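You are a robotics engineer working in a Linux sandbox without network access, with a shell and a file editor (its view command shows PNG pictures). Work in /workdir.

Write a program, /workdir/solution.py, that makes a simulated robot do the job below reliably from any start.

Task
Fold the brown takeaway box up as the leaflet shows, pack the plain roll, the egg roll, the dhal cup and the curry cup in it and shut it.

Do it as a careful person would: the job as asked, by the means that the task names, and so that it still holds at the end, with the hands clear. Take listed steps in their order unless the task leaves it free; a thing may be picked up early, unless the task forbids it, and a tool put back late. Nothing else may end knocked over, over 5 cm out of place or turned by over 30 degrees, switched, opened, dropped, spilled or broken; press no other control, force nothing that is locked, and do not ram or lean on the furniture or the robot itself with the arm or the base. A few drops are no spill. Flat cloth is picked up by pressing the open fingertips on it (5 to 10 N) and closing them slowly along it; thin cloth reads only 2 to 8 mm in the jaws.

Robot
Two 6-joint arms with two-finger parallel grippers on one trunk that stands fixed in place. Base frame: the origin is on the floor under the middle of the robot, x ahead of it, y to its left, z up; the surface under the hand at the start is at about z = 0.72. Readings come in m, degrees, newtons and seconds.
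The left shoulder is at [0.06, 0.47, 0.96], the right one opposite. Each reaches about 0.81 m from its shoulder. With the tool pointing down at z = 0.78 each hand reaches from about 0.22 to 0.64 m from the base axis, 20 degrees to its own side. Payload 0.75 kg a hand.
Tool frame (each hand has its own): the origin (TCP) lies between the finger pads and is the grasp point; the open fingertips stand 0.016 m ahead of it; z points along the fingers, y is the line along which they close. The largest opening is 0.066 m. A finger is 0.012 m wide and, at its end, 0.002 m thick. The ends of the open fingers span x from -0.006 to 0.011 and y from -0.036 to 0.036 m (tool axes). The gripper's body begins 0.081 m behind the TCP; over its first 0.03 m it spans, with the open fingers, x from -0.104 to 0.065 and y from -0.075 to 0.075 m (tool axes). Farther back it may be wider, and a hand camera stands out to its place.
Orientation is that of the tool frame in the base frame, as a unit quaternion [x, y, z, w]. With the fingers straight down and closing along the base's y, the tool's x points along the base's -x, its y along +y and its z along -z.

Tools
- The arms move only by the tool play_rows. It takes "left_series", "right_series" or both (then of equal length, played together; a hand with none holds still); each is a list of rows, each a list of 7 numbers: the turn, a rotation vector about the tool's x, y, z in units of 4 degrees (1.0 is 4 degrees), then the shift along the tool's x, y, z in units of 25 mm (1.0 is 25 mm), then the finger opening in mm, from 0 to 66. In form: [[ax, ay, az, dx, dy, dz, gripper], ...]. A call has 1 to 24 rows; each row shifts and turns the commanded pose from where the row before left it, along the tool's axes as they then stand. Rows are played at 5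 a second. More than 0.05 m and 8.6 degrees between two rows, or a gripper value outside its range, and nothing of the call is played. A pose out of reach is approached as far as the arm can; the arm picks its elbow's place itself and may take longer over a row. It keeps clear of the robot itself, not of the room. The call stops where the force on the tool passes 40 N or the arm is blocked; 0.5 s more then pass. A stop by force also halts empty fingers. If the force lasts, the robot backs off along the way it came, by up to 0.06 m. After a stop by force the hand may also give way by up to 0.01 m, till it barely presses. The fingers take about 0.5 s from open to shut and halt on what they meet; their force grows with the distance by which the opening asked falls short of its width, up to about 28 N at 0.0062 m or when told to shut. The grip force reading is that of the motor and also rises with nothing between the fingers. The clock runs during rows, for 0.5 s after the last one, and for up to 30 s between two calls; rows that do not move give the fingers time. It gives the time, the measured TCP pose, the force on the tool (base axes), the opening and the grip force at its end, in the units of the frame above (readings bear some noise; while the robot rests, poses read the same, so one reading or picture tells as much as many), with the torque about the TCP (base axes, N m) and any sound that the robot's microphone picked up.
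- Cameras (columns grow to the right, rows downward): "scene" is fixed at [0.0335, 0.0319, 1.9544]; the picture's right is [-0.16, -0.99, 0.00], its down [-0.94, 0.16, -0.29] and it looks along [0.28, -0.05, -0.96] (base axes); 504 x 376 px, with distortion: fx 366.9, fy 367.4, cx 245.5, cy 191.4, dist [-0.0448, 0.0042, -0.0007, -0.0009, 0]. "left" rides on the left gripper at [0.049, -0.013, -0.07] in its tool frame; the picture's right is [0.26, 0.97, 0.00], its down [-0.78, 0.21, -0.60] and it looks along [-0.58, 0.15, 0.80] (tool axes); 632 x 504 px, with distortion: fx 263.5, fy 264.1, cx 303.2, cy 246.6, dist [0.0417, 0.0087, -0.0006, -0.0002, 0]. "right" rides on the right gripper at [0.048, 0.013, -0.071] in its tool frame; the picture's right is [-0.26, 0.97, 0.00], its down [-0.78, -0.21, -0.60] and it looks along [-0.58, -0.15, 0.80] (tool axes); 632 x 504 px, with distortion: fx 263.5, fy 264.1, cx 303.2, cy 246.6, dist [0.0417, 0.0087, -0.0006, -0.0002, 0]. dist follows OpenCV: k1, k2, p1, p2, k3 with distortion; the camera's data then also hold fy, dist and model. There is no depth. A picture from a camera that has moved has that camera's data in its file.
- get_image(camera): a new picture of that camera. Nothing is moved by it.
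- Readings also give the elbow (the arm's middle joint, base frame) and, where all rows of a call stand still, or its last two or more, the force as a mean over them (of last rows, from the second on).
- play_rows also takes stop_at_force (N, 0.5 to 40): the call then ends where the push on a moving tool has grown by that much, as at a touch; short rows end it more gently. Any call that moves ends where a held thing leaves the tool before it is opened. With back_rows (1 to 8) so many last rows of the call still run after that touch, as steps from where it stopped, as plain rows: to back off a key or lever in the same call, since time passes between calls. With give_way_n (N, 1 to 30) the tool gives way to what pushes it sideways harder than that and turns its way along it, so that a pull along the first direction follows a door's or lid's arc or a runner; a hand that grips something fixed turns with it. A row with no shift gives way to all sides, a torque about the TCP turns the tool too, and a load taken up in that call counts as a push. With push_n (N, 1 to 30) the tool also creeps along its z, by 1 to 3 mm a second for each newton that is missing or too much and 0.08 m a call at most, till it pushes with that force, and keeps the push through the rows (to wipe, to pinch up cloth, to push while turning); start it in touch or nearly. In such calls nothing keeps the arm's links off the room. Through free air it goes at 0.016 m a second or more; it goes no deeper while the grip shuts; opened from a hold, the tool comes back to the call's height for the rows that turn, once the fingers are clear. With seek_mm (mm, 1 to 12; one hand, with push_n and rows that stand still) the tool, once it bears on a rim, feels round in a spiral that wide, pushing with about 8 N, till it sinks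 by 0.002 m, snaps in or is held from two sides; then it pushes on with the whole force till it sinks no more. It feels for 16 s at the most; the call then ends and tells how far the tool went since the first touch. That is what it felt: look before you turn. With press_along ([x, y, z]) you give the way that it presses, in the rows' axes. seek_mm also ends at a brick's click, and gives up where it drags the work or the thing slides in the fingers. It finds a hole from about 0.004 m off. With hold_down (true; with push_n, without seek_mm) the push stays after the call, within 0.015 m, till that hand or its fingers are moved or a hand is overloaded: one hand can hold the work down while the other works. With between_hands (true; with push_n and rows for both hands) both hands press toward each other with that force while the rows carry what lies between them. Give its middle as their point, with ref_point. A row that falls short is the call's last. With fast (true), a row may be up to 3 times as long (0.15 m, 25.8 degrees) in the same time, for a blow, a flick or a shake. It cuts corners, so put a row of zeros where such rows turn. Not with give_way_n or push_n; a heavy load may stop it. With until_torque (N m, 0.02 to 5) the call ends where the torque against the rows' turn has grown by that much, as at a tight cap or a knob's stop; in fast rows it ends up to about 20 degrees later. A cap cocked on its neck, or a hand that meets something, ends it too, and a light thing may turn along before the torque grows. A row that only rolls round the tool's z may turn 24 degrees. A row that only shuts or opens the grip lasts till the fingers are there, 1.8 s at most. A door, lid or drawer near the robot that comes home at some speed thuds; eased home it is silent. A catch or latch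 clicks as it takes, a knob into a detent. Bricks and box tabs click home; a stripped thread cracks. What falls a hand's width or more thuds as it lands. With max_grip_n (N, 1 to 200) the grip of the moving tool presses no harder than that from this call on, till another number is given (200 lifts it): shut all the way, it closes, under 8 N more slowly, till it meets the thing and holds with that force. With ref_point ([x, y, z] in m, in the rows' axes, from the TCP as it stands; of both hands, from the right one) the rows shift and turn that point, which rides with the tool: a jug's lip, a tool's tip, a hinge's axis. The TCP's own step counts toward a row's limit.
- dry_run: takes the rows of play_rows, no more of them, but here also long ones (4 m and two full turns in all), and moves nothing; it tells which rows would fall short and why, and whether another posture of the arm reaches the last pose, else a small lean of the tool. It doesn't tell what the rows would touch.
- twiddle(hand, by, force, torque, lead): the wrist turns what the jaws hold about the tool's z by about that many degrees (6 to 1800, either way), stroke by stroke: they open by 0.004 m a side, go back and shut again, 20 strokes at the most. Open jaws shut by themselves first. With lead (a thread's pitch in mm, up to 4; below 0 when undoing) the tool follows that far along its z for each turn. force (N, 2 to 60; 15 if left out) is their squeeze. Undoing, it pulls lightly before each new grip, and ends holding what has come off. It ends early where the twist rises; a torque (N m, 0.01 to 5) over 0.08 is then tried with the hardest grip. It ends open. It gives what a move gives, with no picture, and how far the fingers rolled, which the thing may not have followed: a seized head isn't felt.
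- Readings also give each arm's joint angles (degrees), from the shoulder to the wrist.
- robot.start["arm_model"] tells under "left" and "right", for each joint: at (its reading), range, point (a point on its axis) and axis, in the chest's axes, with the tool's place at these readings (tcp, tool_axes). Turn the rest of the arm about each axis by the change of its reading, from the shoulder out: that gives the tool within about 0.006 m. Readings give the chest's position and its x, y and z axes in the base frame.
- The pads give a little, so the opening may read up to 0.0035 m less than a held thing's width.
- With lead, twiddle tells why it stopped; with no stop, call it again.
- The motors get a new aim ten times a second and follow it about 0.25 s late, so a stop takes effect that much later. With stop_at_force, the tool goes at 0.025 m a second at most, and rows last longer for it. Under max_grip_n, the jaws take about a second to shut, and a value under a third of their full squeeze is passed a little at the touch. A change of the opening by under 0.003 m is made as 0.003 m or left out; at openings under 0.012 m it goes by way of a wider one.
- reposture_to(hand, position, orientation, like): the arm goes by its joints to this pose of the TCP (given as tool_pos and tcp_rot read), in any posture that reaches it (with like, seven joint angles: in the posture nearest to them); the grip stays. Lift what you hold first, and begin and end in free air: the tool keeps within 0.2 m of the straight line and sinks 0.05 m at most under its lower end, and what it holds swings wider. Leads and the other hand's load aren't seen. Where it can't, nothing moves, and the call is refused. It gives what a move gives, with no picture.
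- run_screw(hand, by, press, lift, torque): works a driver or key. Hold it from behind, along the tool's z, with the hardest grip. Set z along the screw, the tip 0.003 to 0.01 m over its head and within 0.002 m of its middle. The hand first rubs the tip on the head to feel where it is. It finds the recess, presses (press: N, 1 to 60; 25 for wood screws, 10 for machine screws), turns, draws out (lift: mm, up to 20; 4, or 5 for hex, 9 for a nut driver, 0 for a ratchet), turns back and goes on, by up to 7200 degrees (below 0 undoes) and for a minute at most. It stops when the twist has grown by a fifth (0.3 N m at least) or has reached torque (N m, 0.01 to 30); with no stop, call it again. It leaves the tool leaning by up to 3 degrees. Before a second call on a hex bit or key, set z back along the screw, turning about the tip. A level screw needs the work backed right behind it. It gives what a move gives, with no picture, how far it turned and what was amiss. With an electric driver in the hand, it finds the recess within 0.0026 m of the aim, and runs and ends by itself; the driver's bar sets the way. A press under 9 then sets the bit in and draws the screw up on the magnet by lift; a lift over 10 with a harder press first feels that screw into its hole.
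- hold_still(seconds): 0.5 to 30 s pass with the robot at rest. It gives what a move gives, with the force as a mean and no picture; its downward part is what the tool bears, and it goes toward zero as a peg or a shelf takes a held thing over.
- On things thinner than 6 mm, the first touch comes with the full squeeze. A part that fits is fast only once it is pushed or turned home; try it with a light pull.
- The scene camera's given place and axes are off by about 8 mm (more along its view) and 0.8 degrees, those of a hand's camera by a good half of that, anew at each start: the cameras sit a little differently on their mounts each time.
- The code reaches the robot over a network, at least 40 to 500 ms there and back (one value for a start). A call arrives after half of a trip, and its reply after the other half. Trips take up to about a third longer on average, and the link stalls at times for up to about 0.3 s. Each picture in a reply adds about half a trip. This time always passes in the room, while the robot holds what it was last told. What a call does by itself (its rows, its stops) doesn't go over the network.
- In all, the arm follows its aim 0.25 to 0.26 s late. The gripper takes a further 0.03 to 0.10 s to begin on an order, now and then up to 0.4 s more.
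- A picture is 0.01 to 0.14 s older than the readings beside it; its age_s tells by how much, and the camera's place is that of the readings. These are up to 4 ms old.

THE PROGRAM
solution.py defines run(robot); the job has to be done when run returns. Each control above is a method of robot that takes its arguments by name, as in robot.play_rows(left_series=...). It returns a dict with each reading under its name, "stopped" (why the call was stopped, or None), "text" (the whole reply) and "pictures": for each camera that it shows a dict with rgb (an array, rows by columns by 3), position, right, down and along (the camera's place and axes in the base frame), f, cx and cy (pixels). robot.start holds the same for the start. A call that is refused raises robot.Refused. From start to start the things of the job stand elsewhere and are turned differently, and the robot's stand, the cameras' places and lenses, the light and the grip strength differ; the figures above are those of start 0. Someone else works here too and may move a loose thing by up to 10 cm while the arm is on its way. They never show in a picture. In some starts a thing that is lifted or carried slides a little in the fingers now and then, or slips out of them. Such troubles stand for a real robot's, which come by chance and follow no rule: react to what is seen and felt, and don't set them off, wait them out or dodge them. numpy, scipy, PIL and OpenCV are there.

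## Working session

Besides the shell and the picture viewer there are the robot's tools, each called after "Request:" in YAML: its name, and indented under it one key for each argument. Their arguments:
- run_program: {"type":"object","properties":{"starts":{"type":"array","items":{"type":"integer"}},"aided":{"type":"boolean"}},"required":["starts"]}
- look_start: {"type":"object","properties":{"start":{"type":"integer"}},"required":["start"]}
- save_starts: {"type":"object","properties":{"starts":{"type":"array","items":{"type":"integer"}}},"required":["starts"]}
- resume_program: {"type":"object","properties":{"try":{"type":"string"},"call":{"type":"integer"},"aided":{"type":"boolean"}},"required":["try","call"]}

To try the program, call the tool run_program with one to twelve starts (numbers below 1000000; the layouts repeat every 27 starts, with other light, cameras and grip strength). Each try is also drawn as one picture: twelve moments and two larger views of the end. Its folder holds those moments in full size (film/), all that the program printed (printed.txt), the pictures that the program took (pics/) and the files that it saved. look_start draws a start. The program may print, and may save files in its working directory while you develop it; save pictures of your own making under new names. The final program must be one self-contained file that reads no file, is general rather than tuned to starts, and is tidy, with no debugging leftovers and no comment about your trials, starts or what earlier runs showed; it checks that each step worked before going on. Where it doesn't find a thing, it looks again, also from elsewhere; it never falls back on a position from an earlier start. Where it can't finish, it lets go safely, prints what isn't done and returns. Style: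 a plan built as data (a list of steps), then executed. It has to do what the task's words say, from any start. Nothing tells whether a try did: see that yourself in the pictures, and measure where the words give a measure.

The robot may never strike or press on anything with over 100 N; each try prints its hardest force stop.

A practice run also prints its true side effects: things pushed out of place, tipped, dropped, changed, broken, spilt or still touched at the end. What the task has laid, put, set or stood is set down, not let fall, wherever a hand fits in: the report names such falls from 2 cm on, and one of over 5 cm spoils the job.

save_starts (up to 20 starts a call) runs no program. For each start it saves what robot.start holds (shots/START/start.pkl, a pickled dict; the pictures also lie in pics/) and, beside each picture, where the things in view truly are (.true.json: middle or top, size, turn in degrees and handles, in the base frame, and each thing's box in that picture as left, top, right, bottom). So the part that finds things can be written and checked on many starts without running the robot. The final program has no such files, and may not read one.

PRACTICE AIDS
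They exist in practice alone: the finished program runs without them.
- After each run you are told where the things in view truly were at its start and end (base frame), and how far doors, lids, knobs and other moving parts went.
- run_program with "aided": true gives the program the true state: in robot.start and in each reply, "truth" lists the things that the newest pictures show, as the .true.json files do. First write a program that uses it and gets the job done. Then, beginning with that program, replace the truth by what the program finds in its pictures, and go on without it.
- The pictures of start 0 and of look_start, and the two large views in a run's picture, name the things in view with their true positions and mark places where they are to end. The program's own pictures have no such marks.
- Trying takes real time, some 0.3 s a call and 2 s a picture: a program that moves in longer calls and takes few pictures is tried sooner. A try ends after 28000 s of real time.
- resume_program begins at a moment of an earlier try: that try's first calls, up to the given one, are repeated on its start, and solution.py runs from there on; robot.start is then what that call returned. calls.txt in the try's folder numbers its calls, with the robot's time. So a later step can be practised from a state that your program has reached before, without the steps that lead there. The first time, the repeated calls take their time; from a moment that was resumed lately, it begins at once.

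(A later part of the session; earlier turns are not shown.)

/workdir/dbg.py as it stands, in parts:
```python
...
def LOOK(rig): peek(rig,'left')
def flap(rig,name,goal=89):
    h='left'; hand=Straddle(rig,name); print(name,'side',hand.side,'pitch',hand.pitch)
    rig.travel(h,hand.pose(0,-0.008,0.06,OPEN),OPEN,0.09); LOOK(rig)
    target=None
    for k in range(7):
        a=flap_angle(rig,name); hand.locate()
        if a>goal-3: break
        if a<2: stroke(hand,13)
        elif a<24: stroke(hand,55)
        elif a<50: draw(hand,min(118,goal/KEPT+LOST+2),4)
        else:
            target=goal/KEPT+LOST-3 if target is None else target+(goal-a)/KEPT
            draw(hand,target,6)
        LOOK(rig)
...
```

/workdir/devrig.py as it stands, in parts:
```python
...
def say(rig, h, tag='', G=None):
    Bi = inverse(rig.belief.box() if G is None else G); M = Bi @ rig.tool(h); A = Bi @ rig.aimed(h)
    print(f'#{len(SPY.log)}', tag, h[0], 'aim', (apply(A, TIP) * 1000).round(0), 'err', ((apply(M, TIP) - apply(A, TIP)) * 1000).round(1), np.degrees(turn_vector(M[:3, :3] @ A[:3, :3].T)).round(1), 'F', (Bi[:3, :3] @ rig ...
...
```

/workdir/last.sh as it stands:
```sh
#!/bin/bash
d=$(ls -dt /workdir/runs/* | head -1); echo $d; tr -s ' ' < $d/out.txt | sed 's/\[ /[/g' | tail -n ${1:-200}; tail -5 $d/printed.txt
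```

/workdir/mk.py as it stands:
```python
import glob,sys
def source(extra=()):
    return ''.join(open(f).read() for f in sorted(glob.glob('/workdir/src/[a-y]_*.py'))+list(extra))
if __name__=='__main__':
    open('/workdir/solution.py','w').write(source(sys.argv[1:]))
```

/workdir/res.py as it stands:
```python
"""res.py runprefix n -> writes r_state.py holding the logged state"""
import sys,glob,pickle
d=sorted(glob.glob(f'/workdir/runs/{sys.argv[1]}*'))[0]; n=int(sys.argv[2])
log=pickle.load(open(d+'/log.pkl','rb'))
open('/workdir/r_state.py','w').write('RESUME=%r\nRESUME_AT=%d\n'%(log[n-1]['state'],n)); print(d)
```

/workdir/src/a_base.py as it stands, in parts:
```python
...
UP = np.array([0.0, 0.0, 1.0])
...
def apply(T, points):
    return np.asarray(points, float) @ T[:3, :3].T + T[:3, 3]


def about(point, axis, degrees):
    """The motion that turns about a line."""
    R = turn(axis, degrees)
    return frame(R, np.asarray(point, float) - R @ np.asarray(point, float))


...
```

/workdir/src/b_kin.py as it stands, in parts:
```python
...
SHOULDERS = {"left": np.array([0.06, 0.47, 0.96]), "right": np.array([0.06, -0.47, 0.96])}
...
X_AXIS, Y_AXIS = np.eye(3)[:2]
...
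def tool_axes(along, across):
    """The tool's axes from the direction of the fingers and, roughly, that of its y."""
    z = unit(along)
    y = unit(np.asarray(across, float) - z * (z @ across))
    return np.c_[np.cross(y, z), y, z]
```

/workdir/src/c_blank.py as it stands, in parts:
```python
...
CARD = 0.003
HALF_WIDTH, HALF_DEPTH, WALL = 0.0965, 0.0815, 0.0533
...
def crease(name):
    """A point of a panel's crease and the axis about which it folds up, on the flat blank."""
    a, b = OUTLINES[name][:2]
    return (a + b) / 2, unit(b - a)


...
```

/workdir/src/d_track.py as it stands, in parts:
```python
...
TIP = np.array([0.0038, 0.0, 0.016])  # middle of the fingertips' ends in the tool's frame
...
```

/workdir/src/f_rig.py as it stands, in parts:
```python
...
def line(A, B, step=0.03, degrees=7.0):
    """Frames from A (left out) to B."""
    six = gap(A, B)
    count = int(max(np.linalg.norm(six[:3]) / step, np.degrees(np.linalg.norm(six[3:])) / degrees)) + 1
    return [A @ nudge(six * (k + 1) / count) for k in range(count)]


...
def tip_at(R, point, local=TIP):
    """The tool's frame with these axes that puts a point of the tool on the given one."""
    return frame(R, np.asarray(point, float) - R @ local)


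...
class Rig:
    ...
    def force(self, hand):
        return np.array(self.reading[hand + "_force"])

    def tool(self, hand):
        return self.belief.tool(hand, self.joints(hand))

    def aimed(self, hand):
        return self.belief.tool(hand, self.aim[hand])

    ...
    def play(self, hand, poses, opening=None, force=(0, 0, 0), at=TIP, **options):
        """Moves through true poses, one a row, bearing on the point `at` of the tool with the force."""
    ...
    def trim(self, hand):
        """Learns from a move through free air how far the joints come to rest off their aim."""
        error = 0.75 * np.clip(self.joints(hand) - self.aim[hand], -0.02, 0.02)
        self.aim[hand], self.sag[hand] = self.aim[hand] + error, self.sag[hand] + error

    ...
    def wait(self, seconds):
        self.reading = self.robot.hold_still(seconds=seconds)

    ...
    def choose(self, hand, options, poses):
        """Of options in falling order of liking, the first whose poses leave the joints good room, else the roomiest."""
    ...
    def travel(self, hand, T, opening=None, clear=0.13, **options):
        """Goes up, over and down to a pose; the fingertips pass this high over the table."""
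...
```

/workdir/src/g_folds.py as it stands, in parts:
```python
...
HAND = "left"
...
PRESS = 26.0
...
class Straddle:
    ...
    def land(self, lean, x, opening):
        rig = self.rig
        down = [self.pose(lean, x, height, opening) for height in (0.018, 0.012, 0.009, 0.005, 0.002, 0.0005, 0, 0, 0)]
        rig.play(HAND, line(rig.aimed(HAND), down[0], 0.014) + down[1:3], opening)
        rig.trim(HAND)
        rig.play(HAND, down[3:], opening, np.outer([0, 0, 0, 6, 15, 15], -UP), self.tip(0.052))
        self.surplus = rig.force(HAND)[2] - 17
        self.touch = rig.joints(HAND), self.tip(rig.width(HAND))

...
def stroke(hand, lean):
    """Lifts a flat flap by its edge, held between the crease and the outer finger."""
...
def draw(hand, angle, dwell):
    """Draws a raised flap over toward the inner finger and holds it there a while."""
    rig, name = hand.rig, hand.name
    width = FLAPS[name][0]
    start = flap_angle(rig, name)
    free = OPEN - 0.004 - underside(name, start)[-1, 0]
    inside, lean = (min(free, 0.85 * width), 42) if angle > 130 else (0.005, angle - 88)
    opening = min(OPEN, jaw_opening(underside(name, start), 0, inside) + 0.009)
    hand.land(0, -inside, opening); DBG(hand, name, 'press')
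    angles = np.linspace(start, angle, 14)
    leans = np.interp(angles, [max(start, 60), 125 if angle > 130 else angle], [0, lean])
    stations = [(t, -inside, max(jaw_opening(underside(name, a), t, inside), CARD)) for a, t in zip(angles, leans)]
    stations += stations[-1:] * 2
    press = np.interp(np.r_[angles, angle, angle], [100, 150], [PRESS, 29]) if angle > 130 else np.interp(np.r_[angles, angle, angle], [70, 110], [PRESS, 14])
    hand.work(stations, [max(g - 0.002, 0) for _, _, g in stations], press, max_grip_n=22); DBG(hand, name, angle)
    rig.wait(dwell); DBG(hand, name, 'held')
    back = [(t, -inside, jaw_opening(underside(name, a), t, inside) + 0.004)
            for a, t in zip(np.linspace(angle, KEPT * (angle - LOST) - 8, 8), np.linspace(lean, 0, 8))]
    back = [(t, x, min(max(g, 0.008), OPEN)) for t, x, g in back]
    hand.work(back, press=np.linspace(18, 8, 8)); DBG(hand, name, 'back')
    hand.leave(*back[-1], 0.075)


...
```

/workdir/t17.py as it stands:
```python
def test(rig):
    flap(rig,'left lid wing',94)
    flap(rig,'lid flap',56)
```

View /workdir/v/a.png

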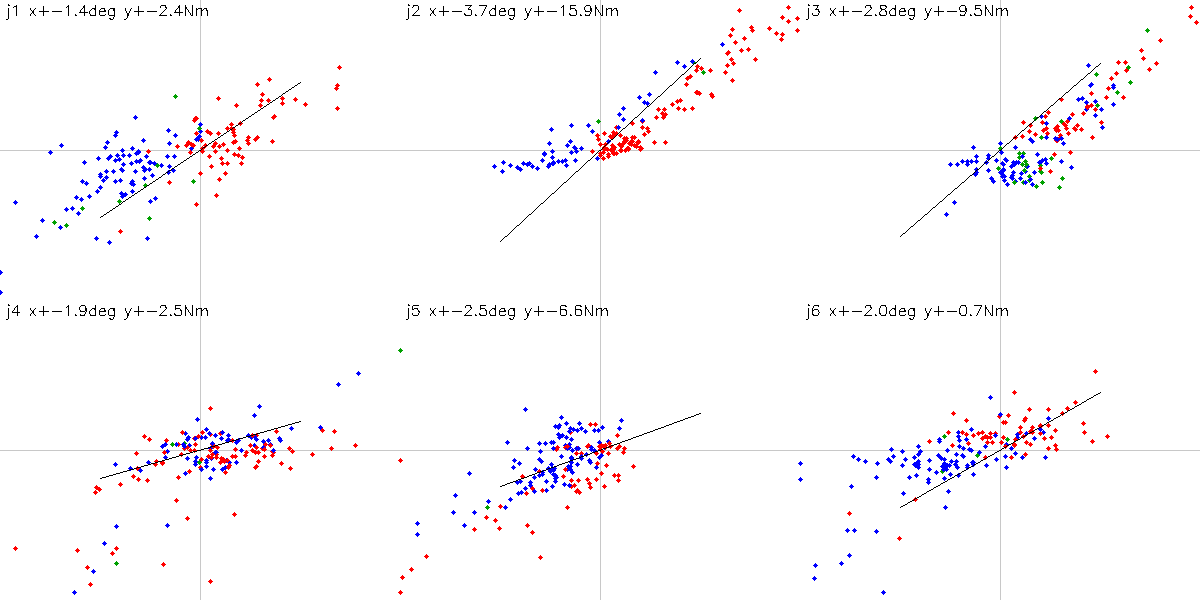

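```bash
cd /workdir; python3 - <<'EOF'
s=open('/workdir/src/g_folds.py').read()
s=s.replace('''        self.surplus = rig.force(HAND)[2] - 17
''','''        lever = np.linalg.norm((rig.tool(HAND)[:3, 3] - SHOULDERS[HAND])[:2])
        self.surplus = rig.force(HAND)[2] - 17 + np.interp(lever, [0.26, 0.38], [4, 0])  # friction reads more near the shoulder
''')
s=s.replace('''    press = np.interp(np.r_[angles, angle, angle], [100, 150], [PRESS, 29]) if angle > 130 else np.interp(np.r_[angles, angle, angle], [70, 110], [PRESS, 14])''',
'''    press = 23 if angle > 130 else np.interp(np.r_[angles, angle, angle], [50, 100], [23, 14])''')
open('/workdir/src/g_folds.py','w').write(s)
EOF
python3 res.py 055 275; python3 mk.py devrig.py r_state.py dbg.py t17.py
```

```text
/workdir/runs/055_start17
```

Request:
resume_program:
  try: "runs/055_start17"
  call: 275
  aided: true

```text
start 17: the program ran to its end; ended at 728 s after 67 calls; force stops 0; side effects: none; picture: runs/056_start17/film.png
truly, at the start (base frame, m): brown takeaway box middle [0.417, 0.207, 0.721], turned -3.0 degrees; plain roll middle [0.489, -0.044, 0.733], turned -88.0 degrees; brown takeaway box inside top [0.417, 0.209, 0.723], turned -3.0 degrees; egg roll middle [0.553, -0.154, 0.733], turned -91.0 degrees; dhal cup middle [0.33, -0.102, 0.734], turned 67.0 degrees; curry cup middle [0.422, -0.109, 0.734], turned -92.0 degrees; brown takeaway box front wall middle [0.413, 0.099, 0.721], turned to -0.0 degrees (shut 90.0, open 0.0); brown takeaway box wall top middle [0.411, 0.069, 0.721], turned to -0.0 degrees (shut 90.0, open 0.0); brown takeaway box left side middle [0.294, 0.213, 0.721], turned to -0.0 degrees (shut 90.0, open 0.0); brown takeaway box left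 front ear middle [0.29, 0.105, 0.721], turned to -0.0 degrees (shut 90.0, open 0.0); brown takeaway box inner wall middle [0.41, 0.04, 0.721], turned to -0.0 degrees (shut 90.0, open 0.0); brown takeaway box back wall middle [0.422, 0.316, 0.721], turned to -0.0 degrees (shut 90.0, open 0.0); brown takeaway box right side middle [0.54, 0.202, 0.721], turned to 0.0 degrees (shut 90.0, open 0.0); brown takeaway box right front ear middle [0.536, 0.095, 0.721], turned to -0.0 degrees (shut 90.0, open 0.0); brown takeaway box left back ear middle [0.299, 0.32, 0.721], turned to 0.0 degrees (shut 90.0, open 0.0); brown takeaway box right back ear middle [0.545, 0.31, 0.721], turned to 0.0 degrees (shut 90.0, open 0.0)
truly, at the end (base frame, m): brown takeaway box middle [0.466, 0.122, 0.722], turned 4.0 degrees; plain roll middle [0.489, -0.044, 0.733], turned -88.0 degrees; brown takeaway box inside top [0.466, 0.124, 0.723], turned 4.0 degrees; egg roll middle [0.553, -0.154, 0.733], turned -91.0 degrees; dhal cup middle [0.33, -0.102, 0.734], turned 67.0 degrees; curry cup middle [0.422, -0.109, 0.734], turned -92.0 degrees; brown takeaway box lid flap middle [0.444, 0.429, 0.732], turned to 27.5 degrees (shut 90.0, open 0.0); brown takeaway box lid middle [0.451, 0.333, 0.721], turned to 0.1 degrees (shut 90.0, open 0.0); brown takeaway box right lid wing middle [0.54, 0.343, 0.742], turned to 94.9 degrees (shut 90.0, open 0.0); brown takeaway box left lid wing middle [0.361, 0.33, 0.742], turned to 96.1 degrees (shut 90.0, open 0.0); brown takeaway box wall top middle [0.472, 0.044, 0.775], turned to 79.5 degrees (shut 90.0, open 0.0); brown takeaway box back wall middle [0.458, 0.23, 0.722], turned to -0.1 degrees (shut 90.0, open 0.0); brown takeaway box left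 side middle [0.37, 0.115, 0.748], turned to 88.8 degrees (shut 90.0, open 0.0); brown takeaway box inner wall middle [0.472, 0.048, 0.75], turned to 99.6 degrees (shut 90.0, open 0.0); blue tub lid middle [0.445, 0.66, 0.736], turned 0.0 degrees; brown takeaway box right back ear middle [0.527, 0.209, 0.748], turned to 83.0 degrees (shut 90.0, open 0.0)
truly, parts that move: brown takeaway box front wall turns from 90 (shut) to 0 (open) degrees: -0 at the start, -0 to 89.6 on the way, 89.6 at the end; brown takeaway box wall top turns from 90 (shut) to 0 (open) degrees: -0 at the start, -0 to 79.5 on the way, 79.5 at the end; brown takeaway box left side turns from 90 (shut) to 0 (open) degrees: -0 at the start, -0 to 88.8 on the way, 88.8 at the end; brown takeaway box left front ear turns from 90 (shut) to 0 (open) degrees: -0 at the start, -0 to -0 on the way, -0 at the end; brown takeaway box inner wall turns from 90 (shut) to 0 (open) degrees: -0 at the start, -0 to 99.6 on the way, 99.6 at the end; brown takeaway box back wall turns from 90 (shut) to 0 (open) degrees: -0 at the start, -0.1 to -0 on the way, -0.1 at the end; brown takeaway box right side turns from 90 (shut) to 0 (open) degrees: 0 at the start, 0 to 90.2 on the way, 90.2 at the end; brown takeaway box right front ear turns from 90 (shut) to 0 (open) degrees: -0 at the start, -0 to -0 on the way, -0 at the end
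```

```bash
cd /workdir; ./last.sh
```

```text
/workdir/runs/056_start17
left lid wing side 1 pitch 0
#277 look left m 1.00 [0.4392 0.1857] 2.8 RFE=85(93) LFE=89(94) | TRUE FW=90 IW=100 LBE=83 LFE=94? LLW=31 LS=89 RBE=83? RFE=93? RLW=95 RS=90? WT=80 box=440,185,3
#279 press ang 31.3 w 50.6 0.0 A [-4.1 -0.3 3. ] B [46.5 -0.3 2.9] Fxz [4. 25.]
#280 118 ang 108.6 w 9.9 0.1 A [-3.6 -0. 4.6] B [4.9 -0. 9.6] Fxz [7. 19.]
#281 held ang 114.2 w 4.4 3.0 A [-2.2 0.1 4.5] B [1.6 0.1 6.8] Fxz [6. 15.]
#282 back ang 65.4 w 29.4 0.1 A [-7.6 -0.1 5.2] B [21.8 0. 5. ] Fxz [-5. -4.]
#284 look left m 0.92 [0.4422 0.1827] 2.1 RFE=85(93) LFE=89(94) | TRUE LLW=65 box=442,185,2
#286 press ang 65.4 w 63.9 0.0 A [-38. -0.2 2.5] B [25.9 -0.5 2.5] Fxz [3. 19.]
#287 157.61290322580646 ang 163.4 w 12.0 0.0 A [-37.7 0. 4.3] B [-28.8 0.1 12.3] Fxz [7. 26.]
#288 held ang 163.4 w 12.0 0.0 A [-38.1 0.1 4.5] B [-29.2 0.1 12.5] Fxz [7. 27.]
#289 back ang 96.2 w 44.2 0.1 A [-38.3 -0. 2.5] B [5.9 -0.1 2.7] Fxz [-3. -2.]
#291 look left m 0.91 [0.4428 0.1822] 2.2 RFE=85(93) LFE=89(94) | TRUE LLW=96 box=442,185,2
lid flap side 1 pitch 0
#293 look left m 1.00 [0.4403 0.1805] 1.7 RFE=85(93) LFE=89(94) | TRUE box=442,185,2
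#295 press ang 0.3 w 58.0 0.5 A [-4.3 -1.6 2.6] B [53.6 -1.8 0.5] Fxz [-1. 19.]
#296 closed ang 0.3 w 48.3 12.7 A [-4.3 -1.6 2.8] B [44. -1.6 0.6] Fxz [4. 25.]
#297 13 ang 15.8 w 47.1 12.9 A [-6.9 -1.7 2.8] B [39.3 -0.4 12.2] Fxz [7. 26.]
#298 back ang 2.2 w 65.8 0.0 A [-14.4 -1.7 2.9] B [51.4 -1.6 2.1] Fxz [2. 20.]
#300 look left m 0.81 [0.4445 0.172 ] 2.4 RFE=85(93) LFE=89(94) | TRUE LF=2 box=445,175,3
#302 press ang 2.2 w 58.0 0.0 A [-4.7 -1.4 3.3] B [53.3 -1.5 1.5] Fxz [1. 18.]
#303 closed ang 1.9 w 48.5 12.1 A [-4.2 -1.2 2.9] B [44.2 -1.2 0.8] Fxz [4. 26.]
#304 55 ang 58.1 w 41.4 13.4 A [-1.6 -4.9 5.7] B [23.1 -3.4 38.9] Fxz [11. 27.]
#305 back ang 26.6 w 64.6 0.0 A [-15.1 -2.6 4. ] B [45.2 -0.9 27.3] Fxz [2. 15.]
#307 look left m 0.96 [0.4498 0.1578] 3.1 RFE=85(93) LFE=89(94) | TRUE LF=27 box=450,160,3
#309 press ang 26.6 w 53.8 0.1 A [-5.6 -1.9 5. ] B [48.2 -2.4 5. ] Fxz [2. 22.]
#310 101.3225806451613 ang 41.9 w 36.8 17.6 A [-2.9 -5.4 5.2] B [32.8 -4.4 14.1] Fxz [9. 23.]
#311 held ang 42.1 w 36.8 17.8 A [-3.4 -5. 5.2] B [32.3 -4. 14.2] Fxz [9. 24.]
#312 back ang 26.2 w 36.8 0.1 A [-5. -3.1 7.2] B [31.8 -3.3 7.3] Fxz [-1. 1.]
#314 look left m 0.81 [0.4509 0.1503] 2.9 RFE=85(93) LFE=89(94) | TRUE box=451,152,3
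#316 press ang 26.0 w 52.9 0.9 A [-5.5 -2.6 3.1] B [47.4 -2.4 3.1] Fxz [1. 19.]
#317 101.3225806451613 ang 40.9 w 37.0 19.1 A [-2.9 -5.8 3.9] B [33.1 -4.4 12.5] Fxz [10. 25.]
#318 held ang 41.0 w 37.0 18.5 A [-3.5 -6.2 4.2] B [32.4 -4.8 12.8] Fxz [10. 25.]
#319 back ang 26.4 w 36.8 0.1 A [-5.6 -3.7 5.4] B [31.2 -3.9 5.4] Fxz [-2. 1.]
#321 look left m 0.85 [0.4572 0.1432] 3.6 RFE=85(93) LFE=89(94) | TRUE box=457,145,4
#323 press ang 26.3 w 52.9 0.0 A [-2.4 -1.2 4.2] B [50.5 -1. 4.5] Fxz [-0. 23.]
#324 101.3225806451613 ang 41.5 w 37.0 18.7 A [-3. -5.3 5.1] B [32.8 -4.3 14.2] Fxz [10. 25.]
#325 held ang 41.6 w 37.0 17.6 A [-3.1 -5.7 4.8] B [32.7 -4.7 13.8] Fxz [10. 25.]
#326 back ang 26.8 w 37.3 2.7 A [-5.2 -2.3 5.2] B [32.1 -2.3 5.1] Fxz [-2. 1.]
#328 look left m 0.79 [0.4586 0.136 ] 3.8 RFE=85(93) LFE=89(94) | TRUE box=460,138,4
#330 press ang 27.5 w 52.2 0.0 A [-5.2 0.4 2.6] B [47. 0.3 2.7] Fxz [2. 19.]
#331 101.3225806451613 ang 42.6 w 36.8 18.0 A [-2.3 -3.4 3.3] B [33.4 -2.1 12.2] Fxz [9. 25.]
#332 held ang 42.7 w 36.8 17.5 A [-3. -3.7 3.6] B [32.7 -2.5 12.6] Fxz [10. 26.]
#333 back ang 28.2 w 36.8 5.8 A [-6.9 0.5 3.4] B [29.9 0.5 3.2] Fxz [-1. 2.]
#335 look left m 0.81 [0.4628 0.1287] 3.9 RFE=85(93) LFE=89(94) | TRUE box=463,130,4
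#337 press ang 27.5 w 52.2 0.5 A [-4.6 -0.5 3.4] B [47.6 -0.6 3.3] Fxz [-1. 23.]
#338 101.3225806451613 ang 42.5 w 36.8 18.3 A [-3.7 -5. 3.8] B [32. -3.9 12.6] Fxz [10. 24.]
#339 held ang 42.6 w 36.8 18.0 A [-4.4 -5.3 4.1] B [31.3 -4.3 13. ] Fxz [9. 24.]
#340 back ang 27.6 w 37.0 3.3 A [-6.6 -0.5 4.1] B [30.4 -0.5 3.9] Fxz [-2. -0.]
#342 look left m 0.80 [0.466 0.1209] 4.1 RFE=85(93) LFE=89(94) | TRUE box=466,122,4
```

```bash
cd /workdir
python3 - <<'EOF'
s=open('/workdir/dbg.py').read()
s=s.replace("elif a<24: stroke(hand,55)","elif a<36: stroke(hand,55 if a<15 else 45)").replace("elif a<50: draw","elif a<52: draw")
open('/workdir/dbg.py','w').write(s)
EOF
cat > src/h_lid.py <<'EOF'


def tilt_back(rig, degrees=84.0):
    """Takes the box by its front wall and tips it backward, so that the table bends the back wall's crease."""
    def grasp(side, height=0.0):
        return rig.belief.box() @ tip_at(tool_axes(-UP, side * Y_AXIS), (0, -0.0782, 0.014 + height))

    def tipped(side, a):
        box, start = rig.belief.box(), grasp(side)
        lead = about(apply(start, TIP), -box[:3, 0], min(a, 4))
        return about(apply(box, (0, HALF_DEPTH, -CARD / 2)), -box[:3, 0], a) @ lead @ start

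    side = rig.choose(HAND, (1, -1), lambda side: [grasp(side, 0.07)] + [tipped(side, a) for a in np.arange(0, degrees + 1, 7)])
    rig.travel(HAND, grasp(side, 0.07), 0.035, 0.09)
    LOOK(rig)
    rig.play(HAND, line(rig.aimed(HAND), grasp(side, 0.05), 0.01) + [grasp(side, height) for height in (0.035, 0.02, 0.01)], 0.035)
    rig.trim(HAND)
    rig.play(HAND, [grasp(side)] * 5, [0.035] + [0] * 4, max_grip_n=200); say(rig, HAND, 'grasped')
    for part in np.array_split(np.arange(0, degrees + 1, 4), 4):
        rig.play(HAND, [tipped(side, a) for a in part], 0); say(rig, HAND, part[-1])
    rig.wait(8); say(rig, HAND, 'held')
    back = np.arange(part[-1], -1, -4)
    rig.play(HAND, [tipped(side, a) for a in back] + [grasp(side)] * 3, [0] * len(back) + [0.03] * 3); say(rig, HAND, 'back')
    rig.play(HAND, [grasp(side, height) for height in (0.01, 0.025, 0.045, 0.065, 0.085)], 0.03)
    LOOK(rig)
EOF
cat > t17.py <<'EOF'
def test(rig):
    flap(rig,'lid flap',56)
    tilt_back(rig)
EOF
python3 res.py 056 307; python3 mk.py devrig.py r_state.py dbg.py t17.py
```

```text
/workdir/runs/056_start17
```

Request:
resume_program:
  try: "runs/056_start17"
  call: 307
  aided: true

```text
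start 17: the program ran to its end; ended at 709 s after 29 calls; force stops 0; side effects: none; picture: runs/057_start17/film.png
truly, at the start (base frame, m): brown takeaway box middle [0.417, 0.207, 0.721], turned -3.0 degrees; plain roll middle [0.489, -0.044, 0.733], turned -88.0 degrees; brown takeaway box inside top [0.417, 0.209, 0.723], turned -3.0 degrees; egg roll middle [0.553, -0.154, 0.733], turned -91.0 degrees; dhal cup middle [0.33, -0.102, 0.734], turned 67.0 degrees; curry cup middle [0.422, -0.109, 0.734], turned -92.0 degrees; brown takeaway box front wall middle [0.413, 0.099, 0.721], turned to -0.0 degrees (shut 90.0, open 0.0); brown takeaway box wall top middle [0.411, 0.069, 0.721], turned to -0.0 degrees (shut 90.0, open 0.0); brown takeaway box left side middle [0.294, 0.213, 0.721], turned to -0.0 degrees (shut 90.0, open 0.0); brown takeaway box left front ear middle [0.29, 0.105, 0.721], turned to -0.0 degrees (shut 90.0, open 0.0); brown takeaway box inner wall middle [0.41, 0.04, 0.721], turned to -0.0 degrees (shut 90.0, open 0.0); brown takeaway box back wall middle [0.422, 0.316, 0.721], turned to -0.0 degrees (shut 90.0, open 0.0); brown takeaway box right side middle [0.54, 0.202, 0.721], turned to 0.0 degrees (shut 90.0, open 0.0); brown takeaway box right front ear middle [0.536, 0.095, 0.721], turned to -0.0 degrees (shut 90.0, open 0.0); brown takeaway box left back ear middle [0.299, 0.32, 0.721], turned to 0.0 degrees (shut 90.0, open 0.0); brown takeaway box right back ear middle [0.545, 0.31, 0.721], turned to 0.0 degrees (shut 90.0, open 0.0)
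truly, at the end (base frame, m): brown takeaway box middle [0.452, 0.146, 0.721], turned 3.0 degrees; plain roll middle [0.489, -0.044, 0.733], turned -88.0 degrees; brown takeaway box inside top [0.452, 0.148, 0.723], turned 3.0 degrees; egg roll middle [0.553, -0.154, 0.733], turned -91.0 degrees; dhal cup middle [0.33, -0.102, 0.734], turned 67.0 degrees; curry cup middle [0.422, -0.109, 0.734], turned -92.0 degrees; brown takeaway box wall top middle [0.457, 0.068, 0.775], turned to 78.7 degrees (shut 90.0, open 0.0); brown takeaway box inner wall middle [0.457, 0.072, 0.75], turned to 100.4 degrees (shut 90.0, open 0.0); brown takeaway box front wall middle [0.457, 0.064, 0.748], turned to 89.6 degrees (shut 90.0, open 0.0); brown takeaway box right side middle [0.549, 0.152, 0.748], turned to 89.4 degrees (shut 90.0, open 0.0); brown takeaway box left side middle [0.356, 0.14, 0.748], turned to 88.8 degrees (shut 90.0, open 0.0); brown takeaway box right back ear middle [0.515, 0.231, 0.748], turned to 84.7 degrees (shut 90.0, open 0.0); brown takeaway box left back ear middle [0.38, 0.223, 0.749], turned to 83.9 degrees (shut 90.0, open 0.0); brown takeaway box back wall middle [0.446, 0.25, 0.736], turned to 33.0 degrees (shut 90.0, open 0.0); brown takeaway box lid middle [0.441, 0.337, 0.792], turned to -0.6 degrees (shut 90.0, open 0.0); brown takeaway box right lid wing middle [0.532, 0.334, 0.811], turned to 94.9 degrees (shut 90.0, open 0.0)
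truly, parts that move: brown takeaway box front wall turns from 90 (shut) to 0 (open) degrees: -0 at the start, -0 to 90.4 on the way, 89.6 at the end; brown takeaway box wall top turns from 90 (shut) to 0 (open) degrees: -0 at the start, -0 to 80.8 on the way, 78.7 at the end; brown takeaway box left side turns from 90 (shut) to 0 (open) degrees: -0 at the start, -0 to 88.8 on the way, 88.8 at the end; brown takeaway box left front ear turns from 90 (shut) to 0 (open) degrees: -0 at the start, -0 to -0 on the way, -0 at the end; brown takeaway box inner wall turns from 90 (shut) to 0 (open) degrees: -0 at the start, -0 to 100.6 on the way, 100.4 at the end; brown takeaway box back wall turns from 90 (shut) to 0 (open) degrees: -0 at the start, -0.1 to 80.8 on the way, 33 at the end; brown takeaway box right side turns from 90 (shut) to 0 (open) degrees: 0 at the start, 0 to 90.2 on the way, 89.4 at the end; brown takeaway box right front ear turns from 90 (shut) to 0 (open) degrees: -0 at the start, -0 to -0 on the way, -0 at the end
```

```bash
cd /workdir; ./last.sh
```

```text
/workdir/runs/057_start17
lid flap side 1 pitch 0
#309 look left m 1.00 [0.4493 0.1578] 3.2 RFE=85(93) LFE=89(94) | TRUE FW=90 IW=100 LBE=83? LFE=94? LLW=96 LS=89? LF=27 RBE=83 RFE=93? RLW=95 RS=90? WT=80 box=450,160,3
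#311 press ang 26.6 w 54.1 0.0 A [-4.5 -0.2 2.1] B [49.5 -0.4 0.3] Fxz [-0. 19.]
#312 closed ang 26.8 w 41.2 12.7 A [-4.2 -0.8 2.2] B [37. -1. 0.3] Fxz [3. 27.]
#313 45 ang 94.8 w 26.9 0.2 A [-3.1 -3.1 4.3] B [16.8 -2.3 22.4] Fxz [9. 21.]
#314 back ang 49.3 w 65.3 0.1 A [-15.6 -1.5 3.4] B [47.4 -0.5 20.6] Fxz [-0. 10.]
#316 look left m 0.91 [0.4523 0.147 ] 3.2 RFE=85(93) LFE=89(94) | TRUE LF=49 box=452,149,3
#318 press ang 49.3 w 42.1 0.3 A [-4.2 -2.4 3.7] B [37.9 -2.7 3.9] Fxz [0. 19.]
#319 101.3225806451613 ang 96.0 w 6.0 2.9 A [-1.7 -2.7 4.3] B [4.1 -2.6 5.6] Fxz [3. 14.]
#320 held ang 96.1 w 5.7 2.6 A [-1.1 -2.5 4.1] B [4.5 -2.5 5.4] Fxz [3. 15.]
#321 back ang 55.1 w 36.3 0.7 A [-5.4 0.1 3.5] B [30.9 -0.2 3.6] Fxz [-1. -2.]
#323 look left m 0.86 [0.4521 0.1466] 3.7 RFE=85(93) LFE=89(94) | TRUE LF=55 box=452,148,4
#325 look left m 0.94 [0.4533 0.1466] 3.7 RFE=85(93) LFE=89(94) | TRUE box=452,148,4
#327 grasped l aim [0. -78. 14.] err [1.1 3.1 -0.4] [0.6 0.1 -0.1] F [-7. 9. 4.] w 8.3 32.7 box=451,151,3
#328 20.0 l aim [-0. -63. 68.] err [3.7 -0. 2.6] [0.5 -0.4 -0. ] F [6. -6. -0.] w 8.5 33.0 BW=14 lid=5 box=454,153,4,t19
#329 44.0 l aim [0. -23. 121.] err [3.9 -1.8 6.5] [-0.1 -0.6 -0.3] F [6. -4. -1.] w 9.0 32.8 BW=33 lid=10 RBE=85 box=455,171,3,t43
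#330 64.0 l aim [-0. 25. 149.] err [3.8 -1.1 6.7] [-0.1 -0.7 0.2] F [1. -1. 4.] w 8.7 33.0 BW=56 LBE=87 lid=7 RBE=87 box=454,196,4,t63
#331 84.0 l aim [0. 80. 159.] err [3.9 0.1 6.2] [-0.4 -0.5 0.1] F [-4. 1. 4.] w 8.5 33.0 BW=80 LBE=89 lid=5 RBE=89 box=452,223,4,t85
#332 held l aim [0. 80. 159.] err [5. 0.7 5.8] [-0.5 -0.5 0.3] F [-2. 0. 3.] w 8.5 33.1 box=453,223,4,t85
#334 back l aim [0. -78. 14.] err [1.6 -0.9 1.5] [0.3 -0.4 -0.1] F [-7. 8. 2.] w 30.4 0.1 BW=33 LBE=84 lid=-1 RBE=85 box=452,146,3
#336 look left m 0.62 [0.4535 0.1466] 3.3 RFE=85(93) LFE=89(94) | TRUE box=452,146,3
```

```bash
cd /workdir; ls; wc -l src/*.py
```

```text
an1.pkl
an1.py
an2.py
an3.py
an4.py
an5.py
an6.py
bot0.py
bot1.py
dbg.py
dev.py
devrig.py
fitfinger.py
flap0.py
last.sh
lib0.py
mk.py
montage.py
mounts.pkl
ov.py
pics
pics.py
r_state.py
res.py
runs
shots
solution.py
src
start0
t1.py
t10.py
t11.py
t12.py
t13.py
t14.py
t15.py
t16.py
t17.py
t2.py
t3.py
t4.py
t5.py
t6.py
t7.py
t8.py
t9.py
trk0.py
v
  120 src/a_base.py
   66 src/b_kin.py
   55 src/c_blank.py
   96 src/d_track.py
  140 src/e_world.py
  191 src/f_rig.py
  331 src/g_folds.py
   25 src/h_lid.py
 1024 total
```

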